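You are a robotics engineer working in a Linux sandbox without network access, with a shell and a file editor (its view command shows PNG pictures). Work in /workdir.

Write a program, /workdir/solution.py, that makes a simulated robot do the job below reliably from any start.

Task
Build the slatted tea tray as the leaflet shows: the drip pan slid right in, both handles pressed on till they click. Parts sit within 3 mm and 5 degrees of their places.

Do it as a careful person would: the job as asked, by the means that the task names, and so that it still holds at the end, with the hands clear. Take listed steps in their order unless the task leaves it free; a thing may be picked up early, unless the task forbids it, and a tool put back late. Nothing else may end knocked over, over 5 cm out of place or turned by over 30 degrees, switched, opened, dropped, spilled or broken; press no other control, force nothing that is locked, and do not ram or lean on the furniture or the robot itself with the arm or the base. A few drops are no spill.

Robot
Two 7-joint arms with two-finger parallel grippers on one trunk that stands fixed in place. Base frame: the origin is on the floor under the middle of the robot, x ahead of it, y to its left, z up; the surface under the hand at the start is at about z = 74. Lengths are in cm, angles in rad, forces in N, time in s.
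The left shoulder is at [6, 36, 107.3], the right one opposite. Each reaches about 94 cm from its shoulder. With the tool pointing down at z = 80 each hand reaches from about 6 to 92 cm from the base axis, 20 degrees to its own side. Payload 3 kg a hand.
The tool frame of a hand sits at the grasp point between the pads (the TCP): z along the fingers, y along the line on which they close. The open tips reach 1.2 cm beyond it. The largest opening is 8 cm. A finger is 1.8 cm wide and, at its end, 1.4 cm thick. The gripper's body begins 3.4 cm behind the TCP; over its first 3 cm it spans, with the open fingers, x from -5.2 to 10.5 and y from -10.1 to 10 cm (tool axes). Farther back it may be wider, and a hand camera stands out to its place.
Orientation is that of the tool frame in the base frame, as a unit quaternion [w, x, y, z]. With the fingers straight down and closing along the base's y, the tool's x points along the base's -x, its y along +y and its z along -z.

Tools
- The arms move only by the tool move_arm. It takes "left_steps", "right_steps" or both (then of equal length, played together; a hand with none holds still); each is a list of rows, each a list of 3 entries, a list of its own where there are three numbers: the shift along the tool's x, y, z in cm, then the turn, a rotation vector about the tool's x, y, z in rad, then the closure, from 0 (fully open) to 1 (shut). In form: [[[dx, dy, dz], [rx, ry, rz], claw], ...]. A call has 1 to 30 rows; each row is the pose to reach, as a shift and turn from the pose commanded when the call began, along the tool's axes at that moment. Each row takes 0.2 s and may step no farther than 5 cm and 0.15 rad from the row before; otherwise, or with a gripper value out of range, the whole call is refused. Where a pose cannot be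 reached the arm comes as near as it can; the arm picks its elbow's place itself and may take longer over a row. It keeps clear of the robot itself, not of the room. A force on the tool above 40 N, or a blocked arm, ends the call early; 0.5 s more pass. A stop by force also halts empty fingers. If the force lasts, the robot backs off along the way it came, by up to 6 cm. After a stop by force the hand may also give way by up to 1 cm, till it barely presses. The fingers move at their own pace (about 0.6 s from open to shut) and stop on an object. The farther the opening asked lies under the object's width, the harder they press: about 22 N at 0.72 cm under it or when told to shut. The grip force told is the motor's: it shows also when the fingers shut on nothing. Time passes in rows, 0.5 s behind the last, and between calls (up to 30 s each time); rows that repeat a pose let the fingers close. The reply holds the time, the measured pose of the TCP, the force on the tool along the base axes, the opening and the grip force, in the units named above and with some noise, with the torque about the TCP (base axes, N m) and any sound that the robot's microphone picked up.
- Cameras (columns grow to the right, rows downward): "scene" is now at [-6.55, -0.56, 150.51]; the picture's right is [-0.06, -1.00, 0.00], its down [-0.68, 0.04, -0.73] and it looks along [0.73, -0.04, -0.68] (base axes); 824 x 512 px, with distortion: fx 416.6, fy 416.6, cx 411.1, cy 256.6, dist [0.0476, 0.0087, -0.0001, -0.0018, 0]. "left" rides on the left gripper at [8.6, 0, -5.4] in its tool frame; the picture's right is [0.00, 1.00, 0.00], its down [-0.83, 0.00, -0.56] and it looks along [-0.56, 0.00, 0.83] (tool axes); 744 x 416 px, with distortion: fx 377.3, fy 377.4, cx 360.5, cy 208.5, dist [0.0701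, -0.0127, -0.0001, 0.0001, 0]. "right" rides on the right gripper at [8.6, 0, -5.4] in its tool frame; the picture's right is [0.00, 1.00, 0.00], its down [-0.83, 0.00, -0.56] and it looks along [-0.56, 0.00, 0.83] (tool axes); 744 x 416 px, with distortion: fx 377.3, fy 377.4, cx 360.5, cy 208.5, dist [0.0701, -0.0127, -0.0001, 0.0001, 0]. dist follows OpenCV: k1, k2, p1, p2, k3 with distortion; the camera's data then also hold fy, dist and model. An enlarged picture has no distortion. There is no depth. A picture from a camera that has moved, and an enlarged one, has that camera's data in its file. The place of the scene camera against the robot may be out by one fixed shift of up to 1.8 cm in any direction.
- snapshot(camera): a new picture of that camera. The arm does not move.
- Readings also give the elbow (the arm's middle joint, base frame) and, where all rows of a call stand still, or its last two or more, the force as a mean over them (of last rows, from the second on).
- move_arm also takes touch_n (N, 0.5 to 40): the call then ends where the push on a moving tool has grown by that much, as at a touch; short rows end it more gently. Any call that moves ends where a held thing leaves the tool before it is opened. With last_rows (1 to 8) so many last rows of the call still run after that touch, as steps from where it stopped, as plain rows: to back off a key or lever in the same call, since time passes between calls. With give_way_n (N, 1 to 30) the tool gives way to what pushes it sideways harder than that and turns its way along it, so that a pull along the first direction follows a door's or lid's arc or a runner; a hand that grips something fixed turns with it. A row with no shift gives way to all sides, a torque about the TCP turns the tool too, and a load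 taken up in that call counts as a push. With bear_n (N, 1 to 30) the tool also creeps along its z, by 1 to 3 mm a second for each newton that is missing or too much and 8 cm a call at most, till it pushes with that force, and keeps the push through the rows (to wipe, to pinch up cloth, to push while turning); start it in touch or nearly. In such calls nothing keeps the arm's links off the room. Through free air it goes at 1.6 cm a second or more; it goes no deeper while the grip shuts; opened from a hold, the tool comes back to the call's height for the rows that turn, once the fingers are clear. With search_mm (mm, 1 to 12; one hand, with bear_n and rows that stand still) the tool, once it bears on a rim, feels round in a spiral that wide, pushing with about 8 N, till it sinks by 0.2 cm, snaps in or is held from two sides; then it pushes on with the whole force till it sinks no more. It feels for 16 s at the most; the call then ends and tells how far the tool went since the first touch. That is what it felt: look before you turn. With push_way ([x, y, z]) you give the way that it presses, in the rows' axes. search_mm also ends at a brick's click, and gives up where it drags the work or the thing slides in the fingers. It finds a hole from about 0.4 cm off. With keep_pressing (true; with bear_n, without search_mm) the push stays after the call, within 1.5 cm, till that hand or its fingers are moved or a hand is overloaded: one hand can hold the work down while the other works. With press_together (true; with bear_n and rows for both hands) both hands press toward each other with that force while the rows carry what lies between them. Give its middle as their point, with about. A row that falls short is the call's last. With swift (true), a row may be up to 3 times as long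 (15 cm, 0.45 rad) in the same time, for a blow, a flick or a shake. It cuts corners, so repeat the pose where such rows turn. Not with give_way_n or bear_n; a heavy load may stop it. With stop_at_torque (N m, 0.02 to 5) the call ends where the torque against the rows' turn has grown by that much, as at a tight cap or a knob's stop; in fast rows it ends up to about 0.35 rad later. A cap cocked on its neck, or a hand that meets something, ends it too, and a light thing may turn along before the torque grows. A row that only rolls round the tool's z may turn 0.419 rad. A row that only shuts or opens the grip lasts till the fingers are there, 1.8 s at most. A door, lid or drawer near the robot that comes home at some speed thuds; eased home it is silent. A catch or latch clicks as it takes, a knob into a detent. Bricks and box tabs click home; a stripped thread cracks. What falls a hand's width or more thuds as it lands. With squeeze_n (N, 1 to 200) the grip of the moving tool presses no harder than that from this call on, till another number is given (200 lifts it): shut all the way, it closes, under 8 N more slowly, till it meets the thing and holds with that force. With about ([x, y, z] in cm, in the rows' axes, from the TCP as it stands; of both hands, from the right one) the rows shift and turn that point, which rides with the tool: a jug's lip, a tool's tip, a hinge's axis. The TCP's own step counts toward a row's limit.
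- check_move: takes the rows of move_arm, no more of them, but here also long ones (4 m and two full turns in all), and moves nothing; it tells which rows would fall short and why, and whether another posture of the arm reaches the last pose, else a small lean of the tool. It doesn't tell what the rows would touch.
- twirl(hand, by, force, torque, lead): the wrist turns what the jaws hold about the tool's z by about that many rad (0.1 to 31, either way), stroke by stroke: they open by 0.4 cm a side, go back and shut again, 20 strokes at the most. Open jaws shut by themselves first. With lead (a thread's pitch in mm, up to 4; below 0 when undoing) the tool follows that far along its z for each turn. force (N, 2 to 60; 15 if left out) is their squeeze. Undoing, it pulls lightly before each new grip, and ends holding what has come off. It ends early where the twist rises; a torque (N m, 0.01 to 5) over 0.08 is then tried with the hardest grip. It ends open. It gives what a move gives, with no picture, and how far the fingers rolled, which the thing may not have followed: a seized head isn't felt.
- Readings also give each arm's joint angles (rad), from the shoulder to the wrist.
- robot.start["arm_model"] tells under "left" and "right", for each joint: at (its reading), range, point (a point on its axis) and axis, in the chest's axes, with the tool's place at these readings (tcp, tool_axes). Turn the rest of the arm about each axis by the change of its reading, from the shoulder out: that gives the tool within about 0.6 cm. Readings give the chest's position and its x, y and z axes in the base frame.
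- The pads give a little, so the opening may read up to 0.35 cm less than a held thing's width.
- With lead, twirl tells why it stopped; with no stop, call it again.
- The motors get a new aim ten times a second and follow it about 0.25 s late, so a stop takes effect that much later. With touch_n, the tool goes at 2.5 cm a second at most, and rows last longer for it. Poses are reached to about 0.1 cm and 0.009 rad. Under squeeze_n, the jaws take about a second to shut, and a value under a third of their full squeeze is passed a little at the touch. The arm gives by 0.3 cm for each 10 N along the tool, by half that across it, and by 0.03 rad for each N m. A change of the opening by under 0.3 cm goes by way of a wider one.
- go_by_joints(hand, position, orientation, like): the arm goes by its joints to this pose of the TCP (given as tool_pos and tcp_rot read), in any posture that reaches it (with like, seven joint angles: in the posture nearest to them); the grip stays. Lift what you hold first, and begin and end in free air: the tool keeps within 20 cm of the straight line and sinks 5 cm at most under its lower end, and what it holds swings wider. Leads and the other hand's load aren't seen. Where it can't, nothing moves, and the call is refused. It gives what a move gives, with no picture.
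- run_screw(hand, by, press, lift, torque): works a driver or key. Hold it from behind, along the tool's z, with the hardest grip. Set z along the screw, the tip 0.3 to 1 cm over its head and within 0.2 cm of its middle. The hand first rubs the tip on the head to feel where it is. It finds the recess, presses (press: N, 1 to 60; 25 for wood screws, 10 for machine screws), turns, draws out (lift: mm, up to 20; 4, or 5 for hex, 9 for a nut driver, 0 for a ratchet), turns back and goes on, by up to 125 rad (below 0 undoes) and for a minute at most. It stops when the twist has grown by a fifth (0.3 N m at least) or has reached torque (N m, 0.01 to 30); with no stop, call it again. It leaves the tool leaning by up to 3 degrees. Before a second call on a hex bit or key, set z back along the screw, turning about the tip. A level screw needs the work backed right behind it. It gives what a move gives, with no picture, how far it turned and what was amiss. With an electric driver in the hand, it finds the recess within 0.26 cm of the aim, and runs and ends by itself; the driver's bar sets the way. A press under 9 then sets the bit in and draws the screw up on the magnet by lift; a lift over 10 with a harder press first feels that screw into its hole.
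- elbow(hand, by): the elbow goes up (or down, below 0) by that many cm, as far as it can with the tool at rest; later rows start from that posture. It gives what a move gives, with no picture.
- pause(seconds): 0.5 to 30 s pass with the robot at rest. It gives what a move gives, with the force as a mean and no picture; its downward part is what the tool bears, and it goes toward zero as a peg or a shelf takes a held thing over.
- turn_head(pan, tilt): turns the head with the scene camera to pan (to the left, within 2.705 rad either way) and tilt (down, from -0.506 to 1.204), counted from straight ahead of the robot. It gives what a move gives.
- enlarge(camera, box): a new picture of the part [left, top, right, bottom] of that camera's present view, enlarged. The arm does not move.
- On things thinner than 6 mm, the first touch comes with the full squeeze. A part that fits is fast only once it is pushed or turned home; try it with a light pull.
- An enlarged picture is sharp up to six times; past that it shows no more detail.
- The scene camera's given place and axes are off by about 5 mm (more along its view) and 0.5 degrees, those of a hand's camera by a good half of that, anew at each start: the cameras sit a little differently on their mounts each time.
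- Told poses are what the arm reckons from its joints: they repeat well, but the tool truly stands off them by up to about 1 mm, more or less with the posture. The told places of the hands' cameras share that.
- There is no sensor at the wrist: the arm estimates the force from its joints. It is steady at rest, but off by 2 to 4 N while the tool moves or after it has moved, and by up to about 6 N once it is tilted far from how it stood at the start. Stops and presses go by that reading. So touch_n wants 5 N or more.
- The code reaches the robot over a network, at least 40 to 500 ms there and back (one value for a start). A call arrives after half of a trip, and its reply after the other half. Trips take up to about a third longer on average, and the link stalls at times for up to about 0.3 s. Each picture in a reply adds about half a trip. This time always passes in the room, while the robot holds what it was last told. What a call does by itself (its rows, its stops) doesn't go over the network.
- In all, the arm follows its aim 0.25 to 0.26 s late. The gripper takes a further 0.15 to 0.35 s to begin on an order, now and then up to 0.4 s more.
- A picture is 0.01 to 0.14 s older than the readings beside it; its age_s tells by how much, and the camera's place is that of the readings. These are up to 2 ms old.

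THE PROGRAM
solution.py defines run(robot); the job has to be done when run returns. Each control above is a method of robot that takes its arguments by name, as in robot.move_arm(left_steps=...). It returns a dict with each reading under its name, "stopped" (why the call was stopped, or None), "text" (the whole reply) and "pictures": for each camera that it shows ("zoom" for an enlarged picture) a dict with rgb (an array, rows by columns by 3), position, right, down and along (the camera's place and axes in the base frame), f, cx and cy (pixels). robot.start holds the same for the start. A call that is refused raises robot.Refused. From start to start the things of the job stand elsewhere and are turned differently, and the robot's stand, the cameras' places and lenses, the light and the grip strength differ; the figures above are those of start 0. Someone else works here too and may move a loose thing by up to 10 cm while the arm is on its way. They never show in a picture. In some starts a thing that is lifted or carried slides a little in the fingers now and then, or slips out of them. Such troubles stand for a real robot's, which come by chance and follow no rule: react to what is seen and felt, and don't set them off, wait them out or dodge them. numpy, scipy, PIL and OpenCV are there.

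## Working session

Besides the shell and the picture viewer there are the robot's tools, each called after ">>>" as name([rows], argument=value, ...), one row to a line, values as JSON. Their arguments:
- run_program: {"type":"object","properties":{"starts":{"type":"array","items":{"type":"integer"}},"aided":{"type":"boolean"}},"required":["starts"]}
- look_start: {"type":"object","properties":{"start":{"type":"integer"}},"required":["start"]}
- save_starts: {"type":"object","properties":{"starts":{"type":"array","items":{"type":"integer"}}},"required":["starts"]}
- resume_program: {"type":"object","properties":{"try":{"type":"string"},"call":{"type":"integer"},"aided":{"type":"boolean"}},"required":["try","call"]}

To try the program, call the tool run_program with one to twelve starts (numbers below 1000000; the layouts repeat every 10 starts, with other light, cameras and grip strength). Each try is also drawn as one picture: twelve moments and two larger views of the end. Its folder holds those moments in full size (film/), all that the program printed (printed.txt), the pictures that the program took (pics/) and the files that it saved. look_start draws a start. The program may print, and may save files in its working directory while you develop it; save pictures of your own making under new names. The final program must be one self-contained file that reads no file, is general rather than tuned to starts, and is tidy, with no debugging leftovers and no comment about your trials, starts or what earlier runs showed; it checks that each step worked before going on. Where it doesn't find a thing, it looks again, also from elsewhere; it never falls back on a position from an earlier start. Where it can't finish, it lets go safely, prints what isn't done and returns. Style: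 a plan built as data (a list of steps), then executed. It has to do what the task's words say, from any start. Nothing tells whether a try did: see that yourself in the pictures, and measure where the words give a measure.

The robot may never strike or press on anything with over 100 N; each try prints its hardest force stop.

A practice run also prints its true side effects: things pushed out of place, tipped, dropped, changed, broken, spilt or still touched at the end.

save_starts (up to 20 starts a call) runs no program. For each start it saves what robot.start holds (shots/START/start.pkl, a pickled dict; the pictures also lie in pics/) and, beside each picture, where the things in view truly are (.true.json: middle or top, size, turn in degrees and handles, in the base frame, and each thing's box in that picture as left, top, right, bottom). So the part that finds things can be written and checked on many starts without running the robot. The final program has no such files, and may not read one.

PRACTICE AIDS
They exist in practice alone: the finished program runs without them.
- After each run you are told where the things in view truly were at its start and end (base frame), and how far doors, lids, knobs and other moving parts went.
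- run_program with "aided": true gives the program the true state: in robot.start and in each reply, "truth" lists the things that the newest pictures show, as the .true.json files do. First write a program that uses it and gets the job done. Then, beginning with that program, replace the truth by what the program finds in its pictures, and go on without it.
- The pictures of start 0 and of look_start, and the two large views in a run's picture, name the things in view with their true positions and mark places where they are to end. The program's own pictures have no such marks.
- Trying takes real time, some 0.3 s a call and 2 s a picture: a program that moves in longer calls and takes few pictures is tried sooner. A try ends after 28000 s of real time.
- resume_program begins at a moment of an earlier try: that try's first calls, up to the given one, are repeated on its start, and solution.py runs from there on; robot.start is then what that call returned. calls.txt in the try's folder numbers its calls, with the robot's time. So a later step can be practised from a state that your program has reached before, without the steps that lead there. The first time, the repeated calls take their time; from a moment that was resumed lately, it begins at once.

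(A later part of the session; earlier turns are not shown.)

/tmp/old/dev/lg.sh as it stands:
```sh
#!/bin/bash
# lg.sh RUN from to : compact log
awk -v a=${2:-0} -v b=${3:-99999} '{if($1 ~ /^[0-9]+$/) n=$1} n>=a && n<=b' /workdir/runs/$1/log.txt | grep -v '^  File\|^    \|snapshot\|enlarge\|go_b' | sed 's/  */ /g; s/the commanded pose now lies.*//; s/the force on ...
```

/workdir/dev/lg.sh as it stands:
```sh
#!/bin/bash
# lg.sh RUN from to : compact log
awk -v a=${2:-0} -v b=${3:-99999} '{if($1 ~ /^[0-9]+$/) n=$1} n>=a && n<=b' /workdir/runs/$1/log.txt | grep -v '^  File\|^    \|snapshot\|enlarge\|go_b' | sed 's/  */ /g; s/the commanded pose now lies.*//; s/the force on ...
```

>>> run_program(starts=[81,82,83,84,85,86,87,88,89,90])

```text
start 81: the program ran to its end; ended at 618 s after 346 calls; force stops 0; side effects: none; picture: runs/044_start81/film.png
truly, at the start (base frame, cm): tea tray frame middle [80.4, -7.0, 77.1], turned -102.0 degrees; drip pan middle [81.4, -36.2, 75.3], turned -100.0 degrees; notched bearer middle [58.9, -23.8, 74.9], turned 88.0 degrees; notched bearer middle [64.2, -35.6, 74.9], turned 100.0 degrees; dark slat middle [84.1, 7.9, 74.8], turned -96.0 degrees; pale slat middle [64.8, 8.9, 74.8], turned -87.0 degrees; dark slat middle [83.3, 12.7, 74.8], turned -101.0 degrees; pale slat middle [69.0, 20.1, 74.8], turned -93.0 degrees; dark slat middle [92.9, 20.5, 74.8], turned -106.0 degrees; pale slat middle [77.0, 26.2, 74.8], turned 66.0 degrees; tray handle middle [61.3, 2.3, 75.5], turned -70.0 degrees; tray handle middle [63.0, -7.6, 75.5], turned -23.0 degrees; needle case middle [58.0, 45.5, 72.9], turned -85.0 degrees; wax tin middle [66.0, 46.5, 73.0], turned -90.0 degrees; reel middle [75.0, 47.0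, 73.2], turned -90.0 degrees
truly, at the end (base frame, cm): tea tray frame middle [77.0, -26.8, 77.1], turned -80.0 degrees; drip pan middle [74.7, -27.3, 75.8], turned -80.0 degrees; notched bearer middle [72.8, -27.5, 77.5], turned 100.0 degrees; notched bearer middle [81.1, -26.0, 77.5], turned 100.0 degrees; dark slat middle [76.7, -25.4, 78.5], turned -79.0 degrees; pale slat middle [76.1, -22.7, 78.5], turned -80.0 degrees; dark slat middle [75.7, -19.9, 78.5], turned -79.0 degrees; pale slat middle [77.1, -28.2, 78.5], turned -79.0 degrees; dark slat middle [77.7, -30.9, 78.5], turned -80.0 degrees; pale slat middle [78.2, -33.7, 78.5], turned -79.0 degrees; tray handle middle [78.7, -36.5, 80.8], turned -79.0 degrees; tray handle middle [75.2, -17.1, 80.8], turned -80.0 degrees
truly, parts that move: kit box inner wall turns from 90 (shut) to 0 (open) degrees: -0 at the start, -0 to -0 on the way, -0 at the end
346 The tray is built.

start 82: the program ran to its end; ended at 769 s after 410 calls; force stops 0; side effects: none; picture: runs/044_start82/film.png
truly, at the start (base frame, cm): tea tray frame middle [80.8, -9.0, 77.1], turned -111.0 degrees; drip pan middle [81.6, -37.2, 75.3], turned -171.0 degrees; notched bearer middle [60.8, -18.8, 74.9], turned -92.0 degrees; notched bearer middle [64.5, -37.5, 74.9], turned 93.0 degrees; dark slat middle [85.1, 10.1, 74.8], turned -86.0 degrees; pale slat middle [67.0, 8.1, 74.8], turned 78.0 degrees; dark slat middle [83.5, 14.2, 74.8], turned -90.0 degrees; pale slat middle [64.1, 16.2, 74.8], turned -99.0 degrees; dark slat middle [92.4, 23.1, 74.8], turned 158.0 degrees; pale slat middle [65.8, 29.7, 74.8], turned -165.0 degrees; tray handle middle [63.0, -0.3, 75.5], turned 90.0 degrees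; tray handle middle [63.4, -4.5, 75.5], turned -78.0 degrees; needle case middle [58.0, 45.5, 72.9], turned -85.0 degrees; wax tin middle [66.0, 46.5, 73.0], turned -90.0 degrees; reel middle [75.0, 47.0, 73.2], turned -90.0 degrees
truly, at the end (base frame, cm): tea tray frame middle [78.3, -28.3, 77.1], turned -80.0 degrees; drip pan middle [76.0, -28.6, 75.8], turned -80.0 degrees; notched bearer middle [74.2, -29.1, 77.5], turned -80.0 degrees; notched bearer middle [82.5, -27.6, 77.5], turned 100.0 degrees; dark slat middle [78.1, -26.9, 78.5], turned -80.0 degrees; pale slat middle [77.6, -24.2, 78.5], turned 100.0 degrees; dark slat middle [77.1, -21.4, 78.5], turned -80.0 degrees; pale slat middle [78.6, -29.7, 78.5], turned -80.0 degrees; dark slat middle [79.1, -32.5, 78.5], turned 100.0 degrees; pale slat middle [79.5, -35.3, 78.5], turned 100.0 degrees; tray handle middle [80.1, -38.0, 80.8], turned 100.0 degrees; tray handle middle [76.6, -18.6, 80.8], turned -80.0 degrees
truly, parts that move: kit box inner wall turns from 90 (shut) to 0 (open) degrees: -0 at the start, -0 to -0 on the way, -0 at the end
122 front bearer: the part slipped out of the fingers
130 front bearer: the bearer lies on another face than it seemed to
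147 rolling the bearer back
248 pushing the dark slat with the left hand
383 right handle: the part slipped out of the fingers
410 The tray is built.

start 83: the program ran to its end; ended at 618 s after 336 calls; force stops 0; side effects: none; picture: runs/044_start83/film.png
truly, at the start (base frame, cm): tea tray frame middle [81.0, -14.0, 77.1], turned -81.0 degrees; drip pan middle [82.8, -40.6, 75.3], turned -93.0 degrees; notched bearer middle [60.6, -24.2, 74.9], turned 116.0 degrees; notched bearer middle [68.9, -24.0, 74.9], turned 91.0 degrees; dark slat middle [84.3, 1.1, 74.8], turned -95.0 degrees; pale slat middle [60.2, 1.6, 74.8], turned -47.0 degrees; dark slat middle [82.4, 9.2, 74.8], turned 67.0 degrees; pale slat middle [64.4, 9.9, 74.8], turned -96.0 degrees; dark slat middle [80.3, 20.5, 74.8], turned -153.0 degrees; pale slat middle [63.4, 17.7, 74.8], turned -127.0 degrees; tray handle middle [64.8, -6.4, 75.5], turned -93.0 degrees; tray handle middle [60.5, -12.4, 75.5], turned -83.0 degrees; needle case middle [58.0, 40.5, 72.9], turned -85.0 degrees; wax tin middle [66.0, 41.5, 73.0], turned -90.0 degrees; reel middle [75.0, 42.0, 73.2], turned -90.0 degrees
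truly, at the end (base frame, cm): tea tray frame middle [77.0, -22.3, 77.1], turned -60.0 degrees; drip pan middle [74.9, -23.3, 75.8], turned -60.0 degrees; notched bearer middle [80.6, -20.2, 77.5], turned 120.0 degrees; notched bearer middle [73.4, -24.3, 77.5], turned -60.0 degrees; dark slat middle [79.0, -26.0, 78.5], turned -61.0 degrees; pale slat middle [74.9, -18.7, 78.5], turned -60.0 degrees; dark slat middle [76.3, -21.0, 78.5], turned 120.0 degrees; pale slat middle [77.6, -23.5, 78.5], turned -60.0 degrees; dark slat middle [73.6, -16.1, 78.5], turned 120.0 degrees; pale slat middle [80.5, -28.4, 78.5], turned 120.0 degrees; tray handle middle [81.8, -30.8, 80.8], turned -60.0 degrees; tray handle middle [72.1, -13.7, 80.8], turned -60.0 degrees
truly, parts that move: kit box inner wall turns from 90 (shut) to 0 (open) degrees: -0 at the start, -0 to -0 on the way, -0 at the end
336 The tray is built.

start 84: the program ran to its end; ended at 1046 s after 517 calls; force stops 0; side effects: none; picture: runs/044_start84/film.png
truly, at the start (base frame, cm): tea tray frame middle [80.1, -10.1, 77.1], turned 78.0 degrees; drip pan middle [83.4, -39.3, 75.3], turned -88.0 degrees; notched bearer middle [59.4, -34.8, 74.9], turned -77.0 degrees; notched bearer middle [66.4, -19.9, 74.9], turned -85.0 degrees; dark slat middle [82.7, 6.5, 74.8], turned -94.0 degrees; pale slat middle [64.5, 8.0, 74.8], turned -77.0 degrees; dark slat middle [81.7, 12.3, 74.8], turned -79.0 degrees; pale slat middle [67.9, 19.7, 74.8], turned -86.0 degrees; dark slat middle [90.2, 23.9, 74.8], turned 71.0 degrees; pale slat middle [71.4, 25.3, 74.8], turned -105.0 degrees; tray handle middle [62.2, 2.3, 75.5], turned -80.0 degrees; tray handle middle [58.1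, -4.2, 75.5], turned 117.0 degrees; needle case middle [58.0, 45.5, 72.9], turned -85.0 degrees; wax tin middle [66.0, 46.5, 73.0], turned -90.0 degrees; reel middle [75.0, 47.0, 73.2], turned -90.0 degrees
truly, at the end (base frame, cm): tea tray frame middle [77.1, -19.3, 77.1], turned -70.0 degrees; drip pan middle [74.9, -20.1, 75.8], turned -70.0 degrees; notched bearer middle [73.1, -20.8, 77.5], turned -70.0 degrees; notched bearer middle [81.1, -17.9, 77.5], turned -70.0 degrees; dark slat middle [76.6, -18.1, 78.5], turned -70.0 degrees; pale slat middle [79.5, -25.9, 78.5], turned 110.0 degrees; dark slat middle [74.8, -12.8, 78.5], turned -70.0 degrees; pale slat middle [75.6, -15.4, 78.5], turned -70.0 degrees; dark slat middle [78.5, -23.3, 78.5], turned 110.0 degrees; pale slat middle [77.6, -20.7, 78.5], turned -70.0 degrees; tray handle middle [80.4, -28.6, 80.8], turned -70.0 degrees; tray handle middle [73.7, -10.1, 80.8], turned 110.0 degrees
truly, parts that move: kit box inner wall turns from 90 (shut) to 0 (open) degrees: -0 at the start, -0 to -0 on the way, -0 at the end
139 dark slat in notch 1: the part slipped out of the fingers
151 dark slat in notch 1: the part slipped out of the fingers
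210 dark slat in notch 3: the part slipped out of the fingers
215 pushing the dark slat with the right hand
296 pale slat in notch 2: the part slipped out of the fingers
308 pale slat in notch 2: the part slipped out of the fingers
342 pale slat in notch 4: the part slipped out of the fingers
352 pale slat in notch 4: the pale slat lies on another face than it seemed to
372 rolling the pale slat back
409 pale slat in notch 6: the pale slat lies on another face than it seemed to
421 pale slat in notch 6: the part slipped out of the fingers
429 pale slat in notch 6: the pale slat lies on another face than it seemed to
446 rolling the pale slat back
517 The tray is built.

start 85: the program ran to its end; ended at 710 s after 384 calls; force stops 0; side effects: none; picture: runs/044_start85/film.png
truly, at the start (base frame, cm): tea tray frame middle [80.3, -16.2, 77.1], turned -177.0 degrees; drip pan middle [85.5, -44.2, 75.3], turned -162.0 degrees; notched bearer middle [59.9, -31.3, 74.9], turned -85.0 degrees; notched bearer middle [77.2, -30.2, 74.9], turned 3.0 degrees; dark slat middle [84.6, -1.4, 74.8], turned -62.0 degrees; pale slat middle [70.6, 4.9, 74.8], turned 3.0 degrees; dark slat middle [80.8, 13.6, 74.8], turned -115.0 degrees; pale slat middle [63.9, 10.3, 74.8], turned -159.0 degrees; dark slat middle [93.1, 22.1, 74.8], turned -111.0 degrees; pale slat middle [75.6, 25.9, 74.8], turned -99.0 degrees; tray handle middle [61.5, 1.1, 75.5], turned -88.0 degrees; tray handle middle [60.5, -11.9, 75.5], turned 30.0 degrees; needle case middle [58.0, 45.5, 72.9], turned -85.0 degrees
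truly, at the end (base frame, cm): tea tray frame middle [75.8, -28.2, 77.1], turned -80.0 degrees; drip pan middle [73.5, -28.5, 75.8], turned -80.0 degrees; notched bearer middle [80.0, -27.4, 77.5], turned -80.0 degrees; notched bearer middle [71.7, -28.9, 77.5], turned 100.0 degrees; dark slat middle [75.5, -26.8, 78.5], turned -79.0 degrees; pale slat middle [75.0, -24.0, 78.5], turned -80.0 degrees; dark slat middle [74.5, -21.3, 78.5], turned -80.0 degrees; pale slat middle [76.0, -29.6, 78.5], turned 100.0 degrees; dark slat middle [76.5, -32.3, 78.5], turned 100.0 degrees; pale slat middle [77.0, -35.0, 78.5], turned -79.0 degrees; tray handle middle [77.6, -37.9, 80.8], turned -80.0 degrees; tray handle middle [74.1, -18.5, 80.8], turned -80.0 degrees
truly, parts that move: kit box inner wall turns from 90 (shut) to 0 (open) degrees: -0 at the start, -0 to -0 on the way, -0 at the end
113 back bearer: the drip pan has come out of its place
137 back bearer: the right hand did not get there (stopped in row 5 (right hand): the force on the tool changed by as much as was asked; the commanded pose now lies on the row's line, as far along as the tool got)
384 The tray is built.

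start 86: the program ran to its end; ended at 581 s after 327 calls; force stops 0; side effects: none; picture: runs/044_start86/film.png
truly, at the start (base frame, cm): tea tray frame middle [79.8, -12.4, 77.1], turned -89.0 degrees; drip pan middle [82.0, -37.0, 75.3], turned -86.0 degrees; notched bearer middle [60.5, -28.3, 74.9], turned 96.0 degrees; notched bearer middle [66.2, -19.0, 74.9], turned -95.0 degrees; dark slat middle [80.9, 10.7, 74.8], turned -61.0 degrees; pale slat middle [63.9, 5.9, 74.8], turned -74.0 degrees; dark slat middle [87.1, 19.9, 74.8], turned 87.0 degrees; pale slat middle [65.3, 11.4, 74.8], turned -98.0 degrees; dark slat middle [81.1, 30.5, 74.8], turned -158.0 degrees; pale slat middle [69.7, 21.0, 74.8], turned 129.0 degrees; tray handle middle [63.4, -1.4, 75.5], turned 52.0 degrees; tray handle middle [58.5, -7.8, 75.5], turned 97.0 degrees; needle case middle [58.0, 45.5, 72.9], turned -85.0 degrees; wax tin middle [66.0, 46.5, 73.0], turned -90.0 degrees; reel middle [75.0, 47.0, 73.2], turned -90.0 degrees
truly, at the end (base frame, cm): tea tray frame middle [78.3, -34.0, 77.1], turned -110.0 degrees; drip pan middle [76.1, -33.2, 75.8], turned -110.0 degrees; notched bearer middle [82.3, -35.5, 77.5], turned 70.0 degrees; notched bearer middle [74.4, -32.6, 77.5], turned -110.0 degrees; dark slat middle [80.6, -27.4, 78.5], turned -109.0 degrees; pale slat middle [79.7, -30.0, 78.5], turned -110.0 degrees; dark slat middle [76.8, -38.0, 78.5], turned 70.0 degrees; pale slat middle [77.8, -35.4, 78.5], turned -110.0 degrees; dark slat middle [78.7, -32.7, 78.5], turned 70.0 degrees; pale slat middle [75.9, -40.6, 78.5], turned 70.0 degrees; tray handle middle [75.0, -43.3, 80.8], turned -110.0 degrees; tray handle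 middle [81.6, -24.8, 80.8], turned 70.0 degrees
truly, parts that move: kit box inner wall turns from 90 (shut) to 0 (open) degrees: -0 at the start, -0 to -0 on the way, -0 at the end
327 The tray is built.

start 87: the program ran to its end; ended at 917 s after 469 calls; force stops 0; side effects: none; picture: runs/044_start87/film.png
truly, at the start (base frame, cm): tea tray frame middle [81.7, -19.0, 77.1], turned -93.0 degrees; drip pan middle [82.8, -45.5, 75.3], turned -97.0 degrees; notched bearer middle [60.0, -40.2, 74.9], turned 108.0 degrees; notched bearer middle [66.9, -28.7, 74.9], turned -97.0 degrees; dark slat middle [85.5, -3.4, 74.8], turned -96.0 degrees; pale slat middle [63.0, -0.3, 74.8], turned -102.0 degrees; dark slat middle [85.8, 2.8, 74.8], turned -98.0 degrees; pale slat middle [68.6, 5.6, 74.8], turned -89.0 degrees; dark slat middle [80.3, 13.0, 74.8], turned -20.0 degrees; pale slat middle [70.9, 14.8, 74.8], turned 157.0 degrees; tray handle middle [61.2, -11.6, 75.5], turned -95.0 degrees; tray handle middle [68.7, -8.1, 75.5], turned -21.0 degrees; needle case middle [58.0, 35.5, 72.9], turned -85.0 degrees; wax tin middle [66.0, 36.5, 73.0], turned -90.0 degrees; reel middle [75.0, 37.0, 73.2], turned -90.0 degrees
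truly, at the end (base frame, cm): tea tray frame middle [77.5, -28.8, 77.1], turned -70.0 degrees; drip pan middle [75.2, -29.6, 75.8], turned -70.0 degrees; notched bearer middle [73.5, -30.1, 77.5], turned 110.0 degrees; notched bearer middle [81.4, -27.3, 77.5], turned -70.0 degrees; dark slat middle [76.9, -27.4, 78.5], turned -70.0 degrees; pale slat middle [75.9, -24.8, 78.5], turned -70.0 degrees; dark slat middle [78.8, -32.7, 78.5], turned -70.0 degrees; pale slat middle [77.9, -30.1, 78.5], turned -70.0 degrees; dark slat middle [75.0, -22.2, 78.5], turned -70.0 degrees; pale slat middle [79.8, -35.3, 78.5], turned -70.0 degrees; tray handle middle [80.8, -38.0, 80.8], turned -70.0 degrees; tray handle middle [74.1, -19.5, 80.8], turned -70.0 degrees
truly, parts that move: kit box inner wall turns from 90 (shut) to 0 (open) degrees: -0 at the start, -0 to -0 on the way, -0 at the end
264 pale slat in notch 4: the right hand did not get there (stopped in row 5 (right hand): the force on the tool changed by as much as was asked; the commanded pose now lies on the row's line, as far along as the tool got)
300 pale slat in notch 6: the part slipped out of the fingers
323 pale slat in notch 6: the pale slat in notch 6 does not settle
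346 pale slat in notch 6: the pale slat in notch 6 does not settle
362 taking up the stray pale slat
393 pale slat in notch 6: the pale slat lies on another face than it seemed to
398 rolling the pale slat back
469 The tray is built.

start 88: the program ran to its end; ended at 856 s after 460 calls; force stops 0; side effects: none; picture: runs/044_start88/film.png
truly, at the start (base frame, cm): tea tray frame middle [80.2, -14.5, 77.1], turned -92.0 degrees; drip pan middle [80.2, -37.3, 75.3], turned 7.0 degrees; notched bearer middle [58.1, -26.9, 74.9], turned -85.0 degrees; notched bearer middle [62.9, -29.2, 74.9], turned -90.0 degrees; dark slat middle [82.4, -0.3, 74.8], turned -87.0 degrees; pale slat middle [66.2, 7.0, 74.8], turned 85.0 degrees; dark slat middle [86.8, 8.0, 74.8], turned -112.0 degrees; pale slat middle [61.3, 17.2, 74.8], turned -134.0 degrees; dark slat middle [77.3, 18.2, 74.8], turned 43.0 degrees; pale slat middle [69.8, 19.8, 74.8], turned 2.0 degrees; tray handle middle [64.2, -3.0, 75.5], turned 124.0 degrees; tray handle middle [66.1, -15.1, 75.5], turned 60.0 degrees; wax tin middle [66.0, 41.5, 73.0], turned -90.0 degrees; needle case middle [58.0, 40.5, 72.9], turned -85.0 degrees; reel middle [75.0, 42.0, 73.2], turned -90.0 degrees; kit box inner wall middle [66.0, 51.9, 72.1], turned to -0.0 degrees (shut 90.0, open 0.0)
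truly, at the end (base frame, cm): tea tray frame middle [77.0, -28.3, 77.1], turned -90.0 degrees; drip pan middle [74.6, -28.4, 75.8], turned -90.0 degrees; notched bearer middle [72.8, -28.4, 77.5], turned -90.0 degrees; notched bearer middle [81.2, -28.3, 77.5], turned -90.0 degrees; dark slat middle [76.9, -21.4, 78.5], turned -89.0 degrees; pale slat middle [76.9, -24.1, 78.5], turned 91.0 degrees; dark slat middle [77.0, -32.5, 78.5], turned -89.0 degrees; pale slat middle [77.0, -29.7, 78.5], turned 91.0 degrees; dark slat middle [76.9, -27.0, 78.5], turned 90.0 degrees; pale slat middle [77.0, -35.3, 78.5], turned -89.0 degrees; tray handle middle [77.1, -38.1, 80.8], turned 90.0 degrees; tray handle middle [76.9, -18.4, 80.8], turned -90.0 degrees
truly, parts that move: kit box inner wall turns from 90 (shut) to 0 (open) degrees: -0 at the start, -0 to -0 on the way, -0 at the end
138 dark slat in notch 1: the fingers shut to 0.00 cm on what should be 1.3 cm wide
232 dark slat in notch 5: the part slipped out of the fingers
240 dark slat in notch 5: the dark slat lies on another face than it seemed to
260 dark slat in notch 5: the dark slat is no longer where it was
276 taking up the stray dark slat
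289 dark slat in notch 5: the dark slat lies on another face than it seemed to
318 rolling the dark slat back
460 The tray is built.

start 89: the program ran to its end; ended at 678 s after 362 calls; force stops 0; side effects: none; picture: runs/044_start89/film.png
truly, at the start (base frame, cm): tea tray frame middle [80.4, -10.9, 77.1], turned 99.0 degrees; drip pan middle [82.1, -37.9, 75.3], turned -10.0 degrees; notched bearer middle [58.9, -30.0, 74.9], turned 80.0 degrees; notched bearer middle [65.9, -24.5, 74.9], turned -100.0 degrees; dark slat middle [74.9, 4.6, 74.8], turned -81.0 degrees; pale slat middle [66.5, 9.0, 74.8], turned -91.0 degrees; dark slat middle [82.0, 10.9, 74.8], turned -89.0 degrees; pale slat middle [67.7, 15.9, 74.8], turned -96.0 degrees; dark slat middle [80.0, 22.7, 74.8], turned 163.0 degrees; pale slat middle [67.9, 21.4, 74.8], turned -94.0 degrees; tray handle middle [63.9, 2.2, 75.5], turned -144.0 degrees; tray handle middle [62.8, -6.2, 75.5], turned -57.0 degrees; needle case middle [58.0, 45.5, 72.9], turned -85.0 degrees; wax tin middle [66.0, 46.5, 73.0], turned -90.0 degrees; reel middle [75.0, 47.0, 73.2], turned -90.0 degrees; kit box inner wall middle [66.0, 56.9, 72.1], turned to -0.0 degrees (shut 90.0, open 0.0)
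truly, at the end (base frame, cm): tea tray frame middle [75.6, -23.8, 77.1], turned -79.0 degrees; drip pan middle [73.3, -24.2, 75.8], turned -80.0 degrees; notched bearer middle [79.7, -23.0, 77.5], turned 101.0 degrees; notched bearer middle [71.4, -24.6, 77.5], turned -79.0 degrees; dark slat middle [74.2, -16.9, 78.5], turned -79.0 degrees; pale slat middle [74.8, -19.7, 78.5], turned -79.0 degrees; dark slat middle [76.3, -27.9, 78.5], turned -79.0 degrees; pale slat middle [75.8, -25.1, 78.5], turned -79.0 degrees; dark slat middle [75.3, -22.4, 78.5], turned 101.0 degrees; pale slat middle [76.8, -30.7, 78.5], turned -79.0 degrees; tray handle middle [77.4, -33.5, 80.8], turned 101.0 degrees; tray handle middle [73.8, -14.1, 80.8], turned -80.0 degrees
truly, parts that move: kit box inner wall turns from 90 (shut) to 0 (open) degrees: -0 at the start, -0 to -0 on the way, -0 at the end
15 drip pan: the fingertips did not meet the frame
362 The tray is built.

start 90: the program ran to its end; ended at 1089 s after 543 calls; force stops 0; side effects: none; picture: runs/044_start90/film.png
truly, at the start (base frame, cm): tea tray frame middle [81.6, -9.5, 77.1], turned -89.0 degrees; drip pan middle [80.8, -42.9, 75.3], turned 93.0 degrees; notched bearer middle [61.2, -31.4, 74.9], turned -93.0 degrees; notched bearer middle [77.8, -28.1, 74.9], turned 168.0 degrees; dark slat middle [82.3, 5.6, 74.8], turned -85.0 degrees; pale slat middle [67.1, 8.2, 74.8], turned 90.0 degrees; dark slat middle [82.8, 14.5, 74.8], turned 97.0 degrees; pale slat middle [69.9, 21.9, 74.8], turned 172.0 degrees; dark slat middle [82.7, 19.4, 74.8], turned 79.0 degrees; pale slat middle [61.2, 24.6, 74.8], turned 37.0 degrees; tray handle middle [58.1, -1.9, 75.5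], turned 17.0 degrees; tray handle middle [66.4, -7.7, 75.5], turned -48.0 degrees; needle case middle [58.0, 45.5, 72.9], turned -85.0 degrees; wax tin middle [66.0, 46.5, 73.0], turned -90.0 degrees; reel middle [75.0, 47.0, 73.2], turned -90.0 degrees
truly, at the end (base frame, cm): tea tray frame middle [77.5, -19.5, 77.1], turned -60.0 degrees; drip pan middle [75.5, -20.7, 75.8], turned -60.0 degrees; notched bearer middle [81.1, -17.4, 77.5], turned -60.0 degrees; notched bearer middle [73.9, -21.6, 77.5], turned -60.0 degrees; dark slat middle [79.6, -23.1, 78.5], turned -60.0 degrees; pale slat middle [75.4, -15.9, 78.5], turned 120.0 degrees; dark slat middle [74.0, -13.5, 78.5], turned 120.0 degrees; pale slat middle [81.1, -25.6, 78.5], turned 120.0 degrees; dark slat middle [76.8, -18.3, 78.5], turned 120.0 degrees; pale slat middle [78.2, -20.7, 78.5], turned -60.0 degrees; tray handle middle [72.5, -11.0, 80.8], turned 120.0 degrees; tray handle middle [82.5, -28.0, 80.8], turned 121.0 degrees
truly, parts that move: kit box inner wall turns from 90 (shut) to 0 (open) degrees: -0 at the start, -0 to -0 on the way, -0 at the end
345 left handle: the part slipped out of the fingers
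368 right handle: the handle lies on another face than it seemed to
379 right handle: the fingers shut to 0.00 cm on what should be 1.4 cm wide
395 taking up the stray handle
405 rolling the handle back
420 pushing the handle with the right hand
431 right handle: the handle lies on another face than it seemed to
436 pushing the handle with the right hand
444 pushing the handle with the right hand
455 right handle: the handle lies on another face than it seemed to
460 rolling the handle back
475 pushing the handle with the right hand
486 right handle: the handle lies on another face than it seemed to
491 rolling the handle back
543 The tray is built.
```

```bash
cd /workdir; dev/lg.sh 044_start85 108 114 170; echo; dev/lg.sh 044_start85 133 143 230; echo; dev/lg.sh 044_start87 260 270 230; echo; dev/lg.sh 044_start88 133 144 230; echo; dev/lg.sh 044_start89 8 26 170
```

```text
108 r move 14 [ 64.97 -25.06 95.95 -0.34 -0.23 0.12] w 3.19 F [1.4, 0.4, -0.3] t 221.1 
 survey real 403 cpu 33 frame [ 76.05 -27.93 -79.9 ] bearer[58,18,91] bearer[60,-31,95] pale s[70,5,93] pale s[75,26,172] dark s[81,14,156] dark s[93,22,160] pale s[64,10
112 r move 14 [ 61.28 -34.32 88.5 0.06 -0.25 99.82] w 7.99 F [-0.3, 0.6, 1.3] t 231.9 
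 fit 113 frame [ 76.04 -27.84 74.14 0. 0. -80.15] [0.84 0.92 0.94] 326
 fit 113 pan [ 67.34 -29.28 74.56 0. 0.66 -80.08] [0.76 0.73 0.63] 266
 fit 113 pan [ 66.17 -29.51 74.6 0. 0.66 -79.99] [ 0.38 -0.07 -0.02] 270
## 113 moving: drip pan [-0.06 -0.21 -0.08 -0. 0.66 0.07] 0.76
## 113 back bearer: the drip pan has come out of its place
114 r move 1 [ 61.29 -34.3 88.51 0.06 -0.25 99.57] w 7.99 F [0.0, 0.1, 0.7] t 233.1 

133 r move 26 [ 63.84 10.32 87.11 0.16 -0.03 111.35] w 2.6 F [0.1, 0.6, 0.0] t 279.9 
134 r move 1 [ 63.79 10.32 83.19 0.06 -0.09 111.03] w 2.6 F [0.9, 1.5, -0.4] t 280.9 
 fit 135 pale slat [ 63.9 10.31 74.14 0. 0. 110.98] [0.93 0.9 0.37] 331
 sides {'pale slat': 1.83, 90: 1.31}
136 r move 2 [ 63.96 10.25 78.38 0.06 -0.09 111.03] w 2.6 F [0.0, 3.0, 0.2] t 282.4 
137 r move 5 {'touch_n': 10.0} [ 63.89 10.34 76.83 0.06 -0.09 111.03] w 2.6 F [2.1, 0.6, -0.1] t 284.0 stopped in row 5 (right hand): TOUCH; 
## 137 back bearer: the right hand did not get there (stopped in row 5 (right hand): TOUCH; 
138 r move 1 [ 63.88 10.34 76.83 0.06 -0.09 111.03] w 3.42 F [2.0, 1.2, -0.4] t 285.2 
139 r move 4 [ 63.86 10.3 80.79 0.06 -0.09 111.03] w 3.42 F [2.1, 1.4, -1.5] t 286.6 
140 r move 17 [ 64.93 -24.91 96.09 -0. -0.34 0.11] w 3.42 F [1.9, 1.8, -0.6] t 290.6 
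 survey real 512 cpu 45 frame [ 76.14 -27.9 -79.8 ] bearer[60,-31,95] bearer[58,18,91] pale s[75,26,171] pale s[70,5,93] dark s[81,14,156] dark s[93,22,160] dark s[85,-1,29] pale s[63,17,111] handle[61,1,3] handle[60,-12,120]

261 r move 9 [68.15 5.41 84.06 0.23 0.11 1.49] w 2.58 F [-0.5, 0.6, 1.3] t 517.4 
 fit 262 pale slat [ 68.53 5.54 74.21 0. 0. -178.99] [1. 0.94 0.44] 327
 sides {'pale slat': 1.93, 90: 1.38}
263 r move 2 [68.56 5.52 79.24 -0.34 0. 1.03] w 2.58 F [-0.2, 0.4, 1.4] t 519.5 
264 r move 5 {'touch_n': 10.0} [68.54 5.45 76.91 0.11 -0. 1.03] w 2.59 F [-1.1, 1.3, 1.2] t 521.5 stopped in row 5 (right hand): TOUCH; 
## 264 pale slat in notch 4: the right hand did not get there (stopped in row 5 (right hand): TOUCH; 
265 r move 1 [68.54 5.44 76.91 0.11 -0. 1.03] w 3.38 F [-1.2, 1.5, 0.6] t 522.8 
266 r move 5 [68.49 5.46 80.86 0.11 -0. 1.03] w 3.38 F [-0.3, 1.8, 0.7] t 524.5 
267 r move 10 [ 65. -24.78 95.96 -0.23 -0. -0.23] w 3.38 F [-0.8, 0.6, 0.2] t 528.1 
 survey real 854 cpu 58 frame [ 77.36 -28.69 -69.45] pale s[63,2,1] pale s[65,14,30] handle[61,-12,175] handle[68,-8,70]

134 l move 8 [ 77.04 18.18 83.22 0.15 -0.06 -46.41] w 2.64 F [-1.8, -1.3, 0.0] t 265.4 
 fit 135 dark slat [ 77.33 18.32 74.14 0. 0. 132.65] [0.97 0.91 0.21] 330
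 sides {'dark slat': 1.88, 90: 1.15}
136 l move 2 [ 77.31 18.35 78.28 -0.15 0.06 -47.39] w 2.64 F [-1.9, -0.4, 0.5] t 267.2 
137 l move 5 {'touch_n': 10.0} [ 77.31 18.29 75.68 -0.15 0.06 -47.39] w 2.64 F [-1.1, -0.3, 0.6] t 268.9 
138 l move 1 [ 77.31 18.29 75.68 -0.15 0.06 -47.39] w 0.0 F [-0.9, -0.5, 0.7] t 270.1 
## 138 dark slat in notch 1: the fingers shut to 0.00 cm on what should be 1.3 cm wide
139 l move 1 [ 77.31 18.29 75.69 -0.15 0.06 -47.39] w 0.81 F [-0.9, -0.3, 0.5] t 271.4 
140 l move 5 [ 77.32 18.28 79.68 -0.15 0.06 -47.39] w 0.81 F [-1.4, -1.4, -1.8] t 273.0 
141 l move 9 [64.93 25.01 95.94 -0.23 0. 0.11] w 0.81 F [-0.8, -1.1, 0.4] t 275.4 
 survey real 506 cpu 40 frame [ 77.27 -28.37 -89.61] pale s[61,17,136] dark s[86,16,134] dark s[82,0,3] dark s[87,8,159] pale s[66,7,175] pale s[69,20,92] handle[64,-3,34] handle[59,-12,135]
## 143 moving the dark slat with the right hand

11 r move 4 [ 72.19 -14.48 96.47 -0.1 0.13 18.06] w 8.0 F [-1.2, 0.3, 1.5] t 16.8 
 fit 12 frame [ 80.44 -10.77 74.02 0. 0. 98.79] [0.88 0.98 0.95] 984
 fit 12 frame [ 80.44 -10.77 74.02 0. 0. -81.2 ] [0.8 0.98 0.95] 1037
13 r move 6 [ 75.45 -21.57 81.95 -0.11 0.01 8.95] w 0.0 F [0.2, -0.1, 3.9] t 20.6 
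14 r move 18 {'touch_n': 6.0} [ 75.39 -21.58 79.44 -0.11 0.01 8.95] w 0.0 F [-0.1, 0.3, 2.1] t 24.9 
15 r move 1 [ 75.39 -21.6 83.45 -0.24 -0.1 8.95] w 0.0 F [0.3, 0.6, 1.7] t 25.7 
## 15 drip pan: the fingertips did not meet the frame
16 r move 1 [ 75.4 -21.58 83.42 -0.12 -0.11 8.38] w 0.8 F [-0.1, 0.4, 3.0] t 27.0 
17 r move 5 [ 75.47 -21.59 87.45 -0.24 -0.1 8.49] w 0.8 F [1.4, 0.1, 0.6] t 28.6 
18 r move 4 [ 64.94 -25.04 95.97 0.23 0.23 0.23] w 0.8 F [-0.4, 2.6, 0.7] t 30.2 
22 r move 3 [ 69.21 -18.86 96.42 -0.07 0.36 15.4 ] w 0.8 F [0.8, 0.0, 1.0] t 38.2 
 fit 23 frame [ 77.62 -15.56 74.03 0. 0. 98.73] [0.9 0.98 0.94] 973
 fit 23 frame [ 77.62 -15.56 74.04 0. 0. -81.27] [0.81 0.97 0.94] 1026
24 r move 6 [ 72.65 -26.35 81.98 0. 0. 8.6 ] w 0.0 F [1.1, 1.3, 2.8] t 42.1 
25 r move 18 {'touch_n': 6.0} [ 72.64 -26.33 80.51 0. 0. 8.6 ] w 0.0 F [-0.2, 1.7, 2.3] t 45.4 stopped in row 13 (right hand): TOUCH; 
26 r move 1 [ 72.54 -26.3 83.35 0.11 -0.01 8.6 ] w 0.0 F [1.0, 0.8, 0.9] t 46.3 
```

```bash
cd /workdir && awk '/^## 345/,/^## 543/' runs/044_start90/log.txt | grep -E "^##|survey|sides|fit .* handle|fit .*'handle|touch_n" | cut -c1-180 | head -90
```

```text
## 345 left handle: the part slipped out of the fingers
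   survey real 1158 cpu 73 frame [ 77.36 -19.43 -60.02] handle[63,4,1] handle90[60,-33,-166]
   fit 353 handle [  62.41    3.6    74.16    0.      0.   -179.56] [0.85 0.89 0.64] 201
   sides {'handle': 1.75, 90: 0.81, 180: 1.29}
355 r move 5 {'touch_n': 10.0} [62.37  3.6  77.11  0.    0.    0.34] w 2.58 F [0.4, -1.5, 0.5] t 680.8 
## 360 moving: held [-0.08  0.1   0.17 -0.07  0.95 -0.08] 0.8470394121008407 0.06000000000000805
## 360 moving: now [-0.02 -0.1   2.96  0.    0.    0.25]
362 r move 1 {'bear_n': 20.0, 'search_mm': 4.0} [ 72.47 -11.01  81.5    0.13  -0.39  30.13] w 1.37 F [-1.1, 2.2, 2.0] t 693.2 stopped in row 1 (right hand): it sank and bears again
   fit 366 handle [ 72.62 -10.85  79.23  -0.     0.88  30.03] [0.72 0.95 0.88] 232
## 366 moving: left handle [ 0.09 -0.01 -0.13 -0.    0.88  0.02] 0.72
## 366 moving the handle with the right hand
   fit 368 handle [  59.07  -32.35   74.16    0.      0.   -166.2 ] [0.66 0.81 0.66] 201
   sides {90: 0.91, 'handle': 1.47, 180: 1.56}
## 368 right handle: the handle lies on another face than it seemed to
   survey real 1246 cpu 80 frame [ 77.36 -19.41 -60.08] handle[59,-32,-166]
   fit 376 handle [ 59.02 -32.36  74.16   0.     0.    14.26] [0.65 0.81 0.67] 203
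   sides {'handle': 1.46, 90: 0.7, 180: 1.56}
378 r move 5 {'touch_n': 10.0} [ 59.05 -32.35  77.05   0.13   0.1   14.14] w 2.62 F [0.8, -0.2, 0.7] t 720.5 
## 379 right handle: the fingers shut to 0.00 cm on what should be 1.4 cm wide
   survey real 1278 cpu 82 frame [ 77.36 -19.42 -60.06]
   fit 387 handle [ 82.42 -27.93  79.41   0.    -0.16  30.3 ] [0.23 0.   0.  ] 232
## 387 moving: right handle [-0.01 -0.03  0.05 -0.   -0.16  0.3 ] 0.23
## 395 moving: stray [ 59.2  -30.6   78.16] (180, array([  59.63,  -32.25,   74.11,    0.  ,    0.71, -166.01])) 0.8322831279398977
   fit 389 ('handle', 180) [  59.63  -32.25   74.11    0.      0.71 -166.01] [0.84 0.95 0.86] 334
   fit 391 ('handle', 180) [  59.63  -32.25   74.11    0.      0.71 -166.01] [0.75 0.97 0.88] 334
   fit 393 ('handle', 180) [  59.63  -32.25   74.11    0.      0.71 -166.01] [0.78 0.95 0.87] 349
   fit 395 ('handle', 180) [  59.63  -32.25   74.11    0.      0.71 -166.01] [0.74 0.92 0.8 ] 336
## 395 taking up the stray handle
398 r move 5 {'touch_n': 10.0} [ 59.61 -32.19  75.63  -0.08  -0.68  13.78] w 3.61 F [0.4, 0.0, -0.7] t 762.4 
401 r move 4 {'touch_n': 10.0} [ 62.59 -38.45  75.73   0.25   0.05  30.02] w 1.33 F [0.0, 1.5, 1.0] t 767.3 
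   survey real 1353 cpu 89 frame [ 77.36 -19.42 -60.06] handle180[62,-38,-150]
## 405 rolling the handle back
   fit 408 ('handle', 180) [  62.49  -38.35   74.16    0.      0.   -149.89] [0.55 0.92 0.75] 329
   sides {180: 1.47, 'handle': 0.62, 90: 1.04}
410 r move 5 {'touch_n': 10.0} [ 62.28 -37.99  75.83   0.07 -20.17 -59.96] w 7.94 F [0.2, 0.1, 0.3] t 784.0 
414 r move 11 {'touch_n': 10.0} [ 68.74  -4.46  76.26   0.06  29.87 120.14] w 7.49 F [-0.3, -0.5, 0.5] t 798.1 
   survey real 1419 cpu 91 frame [ 77.36 -19.41 -60.08] handle90[68,-4,30]
## 420 pushing the handle with the right hand
423 r move 14 {'touch_n': 6.0} [ 73.55  -1.1   75.92   0.04   0.16 -59.84] w 0.0 F [1.1, 0.2, 1.9] t 820.3 
424 r move 13 {'touch_n': 15.0} [ 67.03  -4.79  75.89   0.     0.   -60.1 ] w 0.0 F [0.3, -0.1, 1.6] t 824.1 
   survey real 1452 cpu 93 frame [ 77.36 -19.41 -60.05] handle[61,-7,30]
## 428 moving the handle with the right hand
   fit 431 ('handle', 90) [62.41 -6.99 74.16  0.    0.   29.51] [0.64 0.83 0.62] 292
   sides {'handle': 0.98, 90: 1.46, 180: 0.65}
## 431 right handle: the handle lies on another face than it seemed to
   survey real 1480 cpu 96 frame [ 77.35 -19.41 -60.05] handle90[62,-7,30]
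## 436 pushing the handle with the right hand
439 r move 14 {'touch_n': 6.0} [ 57.33  -9.84  75.88   0.16  -0.04 -60.67] w 0.0 F [0.3, -1.3, 0.6] t 857.1 
440 r move 13 {'touch_n': 15.0} [ 63.88  -6.15  75.82   0.     0.   -60.67] w 0.0 F [0.3, 0.0, -0.4] t 860.8 
   survey real 1513 cpu 98 frame [ 77.36 -19.42 -60.08] handle[67,-4,29]
## 444 pushing the handle with the right hand
447 r move 14 {'touch_n': 6.0} [ 68.52  -6.18  76.05  -0.08 -14.84 -60.83] w 0.0 F [-1.2, 0.3, -0.6] t 878.0 
448 r move 13 {'touch_n': 15.0} [ 64.82   0.27  76.    -0.13 -15.   -60.82] w 0.0 F [-0.2, 0.1, 0.1] t 881.6 
   survey real 1549 cpu 100 frame [ 77.36 -19.42 -60.04] handle[64,2,28]
   fit 455 ('handle', 90) [64.93  2.93 74.16  0.    0.   28.03] [0.66 0.83 0.65] 299
   sides {'handle': 1.33, 90: 1.49, 180: 0.87}
## 455 right handle: the handle lies on another face than it seemed to
   survey real 1576 cpu 102 frame [ 77.35 -19.42 -60.08] handle90[65,3,28]
## 460 rolling the handle back
   fit 463 ('handle', 90) [64.88  2.82 74.16  0.    0.   27.39] [0.71 0.66 0.41] 266
   sides {90: 1.37, 'handle': 0.7, 180: 0.9}
465 r move 5 {'touch_n': 10.0} [ 65.45   1.71  75.8   -0.2  -19.92 117.63] w 7.98 F [0.0, 0.1, 1.2] t 914.6 
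468 r move 10 {'touch_n': 10.0} [ 66.19  -3.59  77.24   0.02  60.18 119.95] w 7.49 F [-0.4, -0.1, -0.9] t 923.1 
   survey real 1641 cpu 104 frame [ 77.36 -19.42 -60.04] handle[66,-4,28]
## 475 pushing the handle with the right hand
478 r move 14 {'touch_n': 6.0} [ 67.48  -6.03  76.04  -0.02 -14.74 -61.77] w 0.0 F [-1.2, -1.4, -0.2] t 948.1 
479 r move 13 {'touch_n': 15.0} [ 63.89   0.61  76.1    0.03 -15.26 -61.83] w 0.0 F [-0.7, 0.1, 0.9] t 951.8 
   survey real 1681 cpu 106 frame [ 77.36 -19.41 -60.05] handle[62,2,27]
   fit 486 ('handle', 90) [  63.66    1.3    74.16    0.      0.   -151.22] [0.78 0.77 0.57] 323
   sides {'handle': 1.24, 90: 1.55, 180: 0.92}
## 486 right handle: the handle lies on another face than it seemed to
   survey real 1712 cpu 108 frame [ 77.36 -19.41 -60.03] handle90[64,1,-151]
## 491 rolling the handle back
   fit 494 ('handle', 90) [  63.68    1.24   74.16    0.      0.   -152.25] [0.62 0.93 0.8 ] 267
   sides {90: 1.55, 'handle': 0.63, 180: 0.98}
496 r move 5 {'touch_n': 10.0} [ 63.17   2.34  75.84   0.09 -20.15 -62.42] w 7.98 F [-1.2, 0.3, 0.5] t 985.1 
500 r move 10 {'touch_n': 10.0} [ 66.32  -3.49  77.21  -0.05  59.87 109.99] w 7.49 F [-1.8, -0.6, 0.2] t 1000.0 
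   survey real 1785 cpu 110 frame [ 77.35 -19.41 -60.04] handle[66,-4,20]
## 507 moving the handle with the right hand
   fit 511 handle [66.3  -3.86 74.16  0.    0.   20.02] [0.92 0.91 0.75] 255
   sides {'handle': 1.83, 90: 1.17, 180: 1.44}
513 r move 5 {'touch_n': 10.0} [  65.66   -3.95   76.87    8.76   33.06 -160.07] w 2.62 F [0.1, -0.1, 0.3] t 1029.8 
516 r move 4 {'touch_n': 10.0} [  63.39   -2.84   76.83    0.12   33.05 -149.86] w 1.37 F [1.1, -0.6, -0.1] t 1034.5 
   survey real 1829 cpu 113 frame [ 77.37 -19.42 -60.06] handle[64,-2,29]
   fit 524 handle [  63.9    -2.46   74.16    0.      0.   -150.52] [0.85 0.77 0.63] 203
   sides {'handle': 1.62, 90: 0.92, 180: 1.32}
526 r move 5 {'touch_n': 10.0} [63.92 -2.51 77.08  0.17  0.19 29.55] w 2.66 F [-0.5, -0.5, 0.9] t 1057.3 
## 531 moving: held [-0.11  0.08 -0.15  0.12  0.95 -0.51] 0.8801886998105238 0.029643041050285923
## 531 moving: now [ 0.17 -0.06  2.93  0.    0.    0.67]
533 r move 1 {'bear_n': 20.0, 'search_mm': 4.0} [ 82.58 -27.98  81.43  -0.12  -0.44  30.6 ] w 1.37 F [0.5, -0.9, 0.8] t 1072.4 stopped in row 1 (right hand): it sank and bears agai
```

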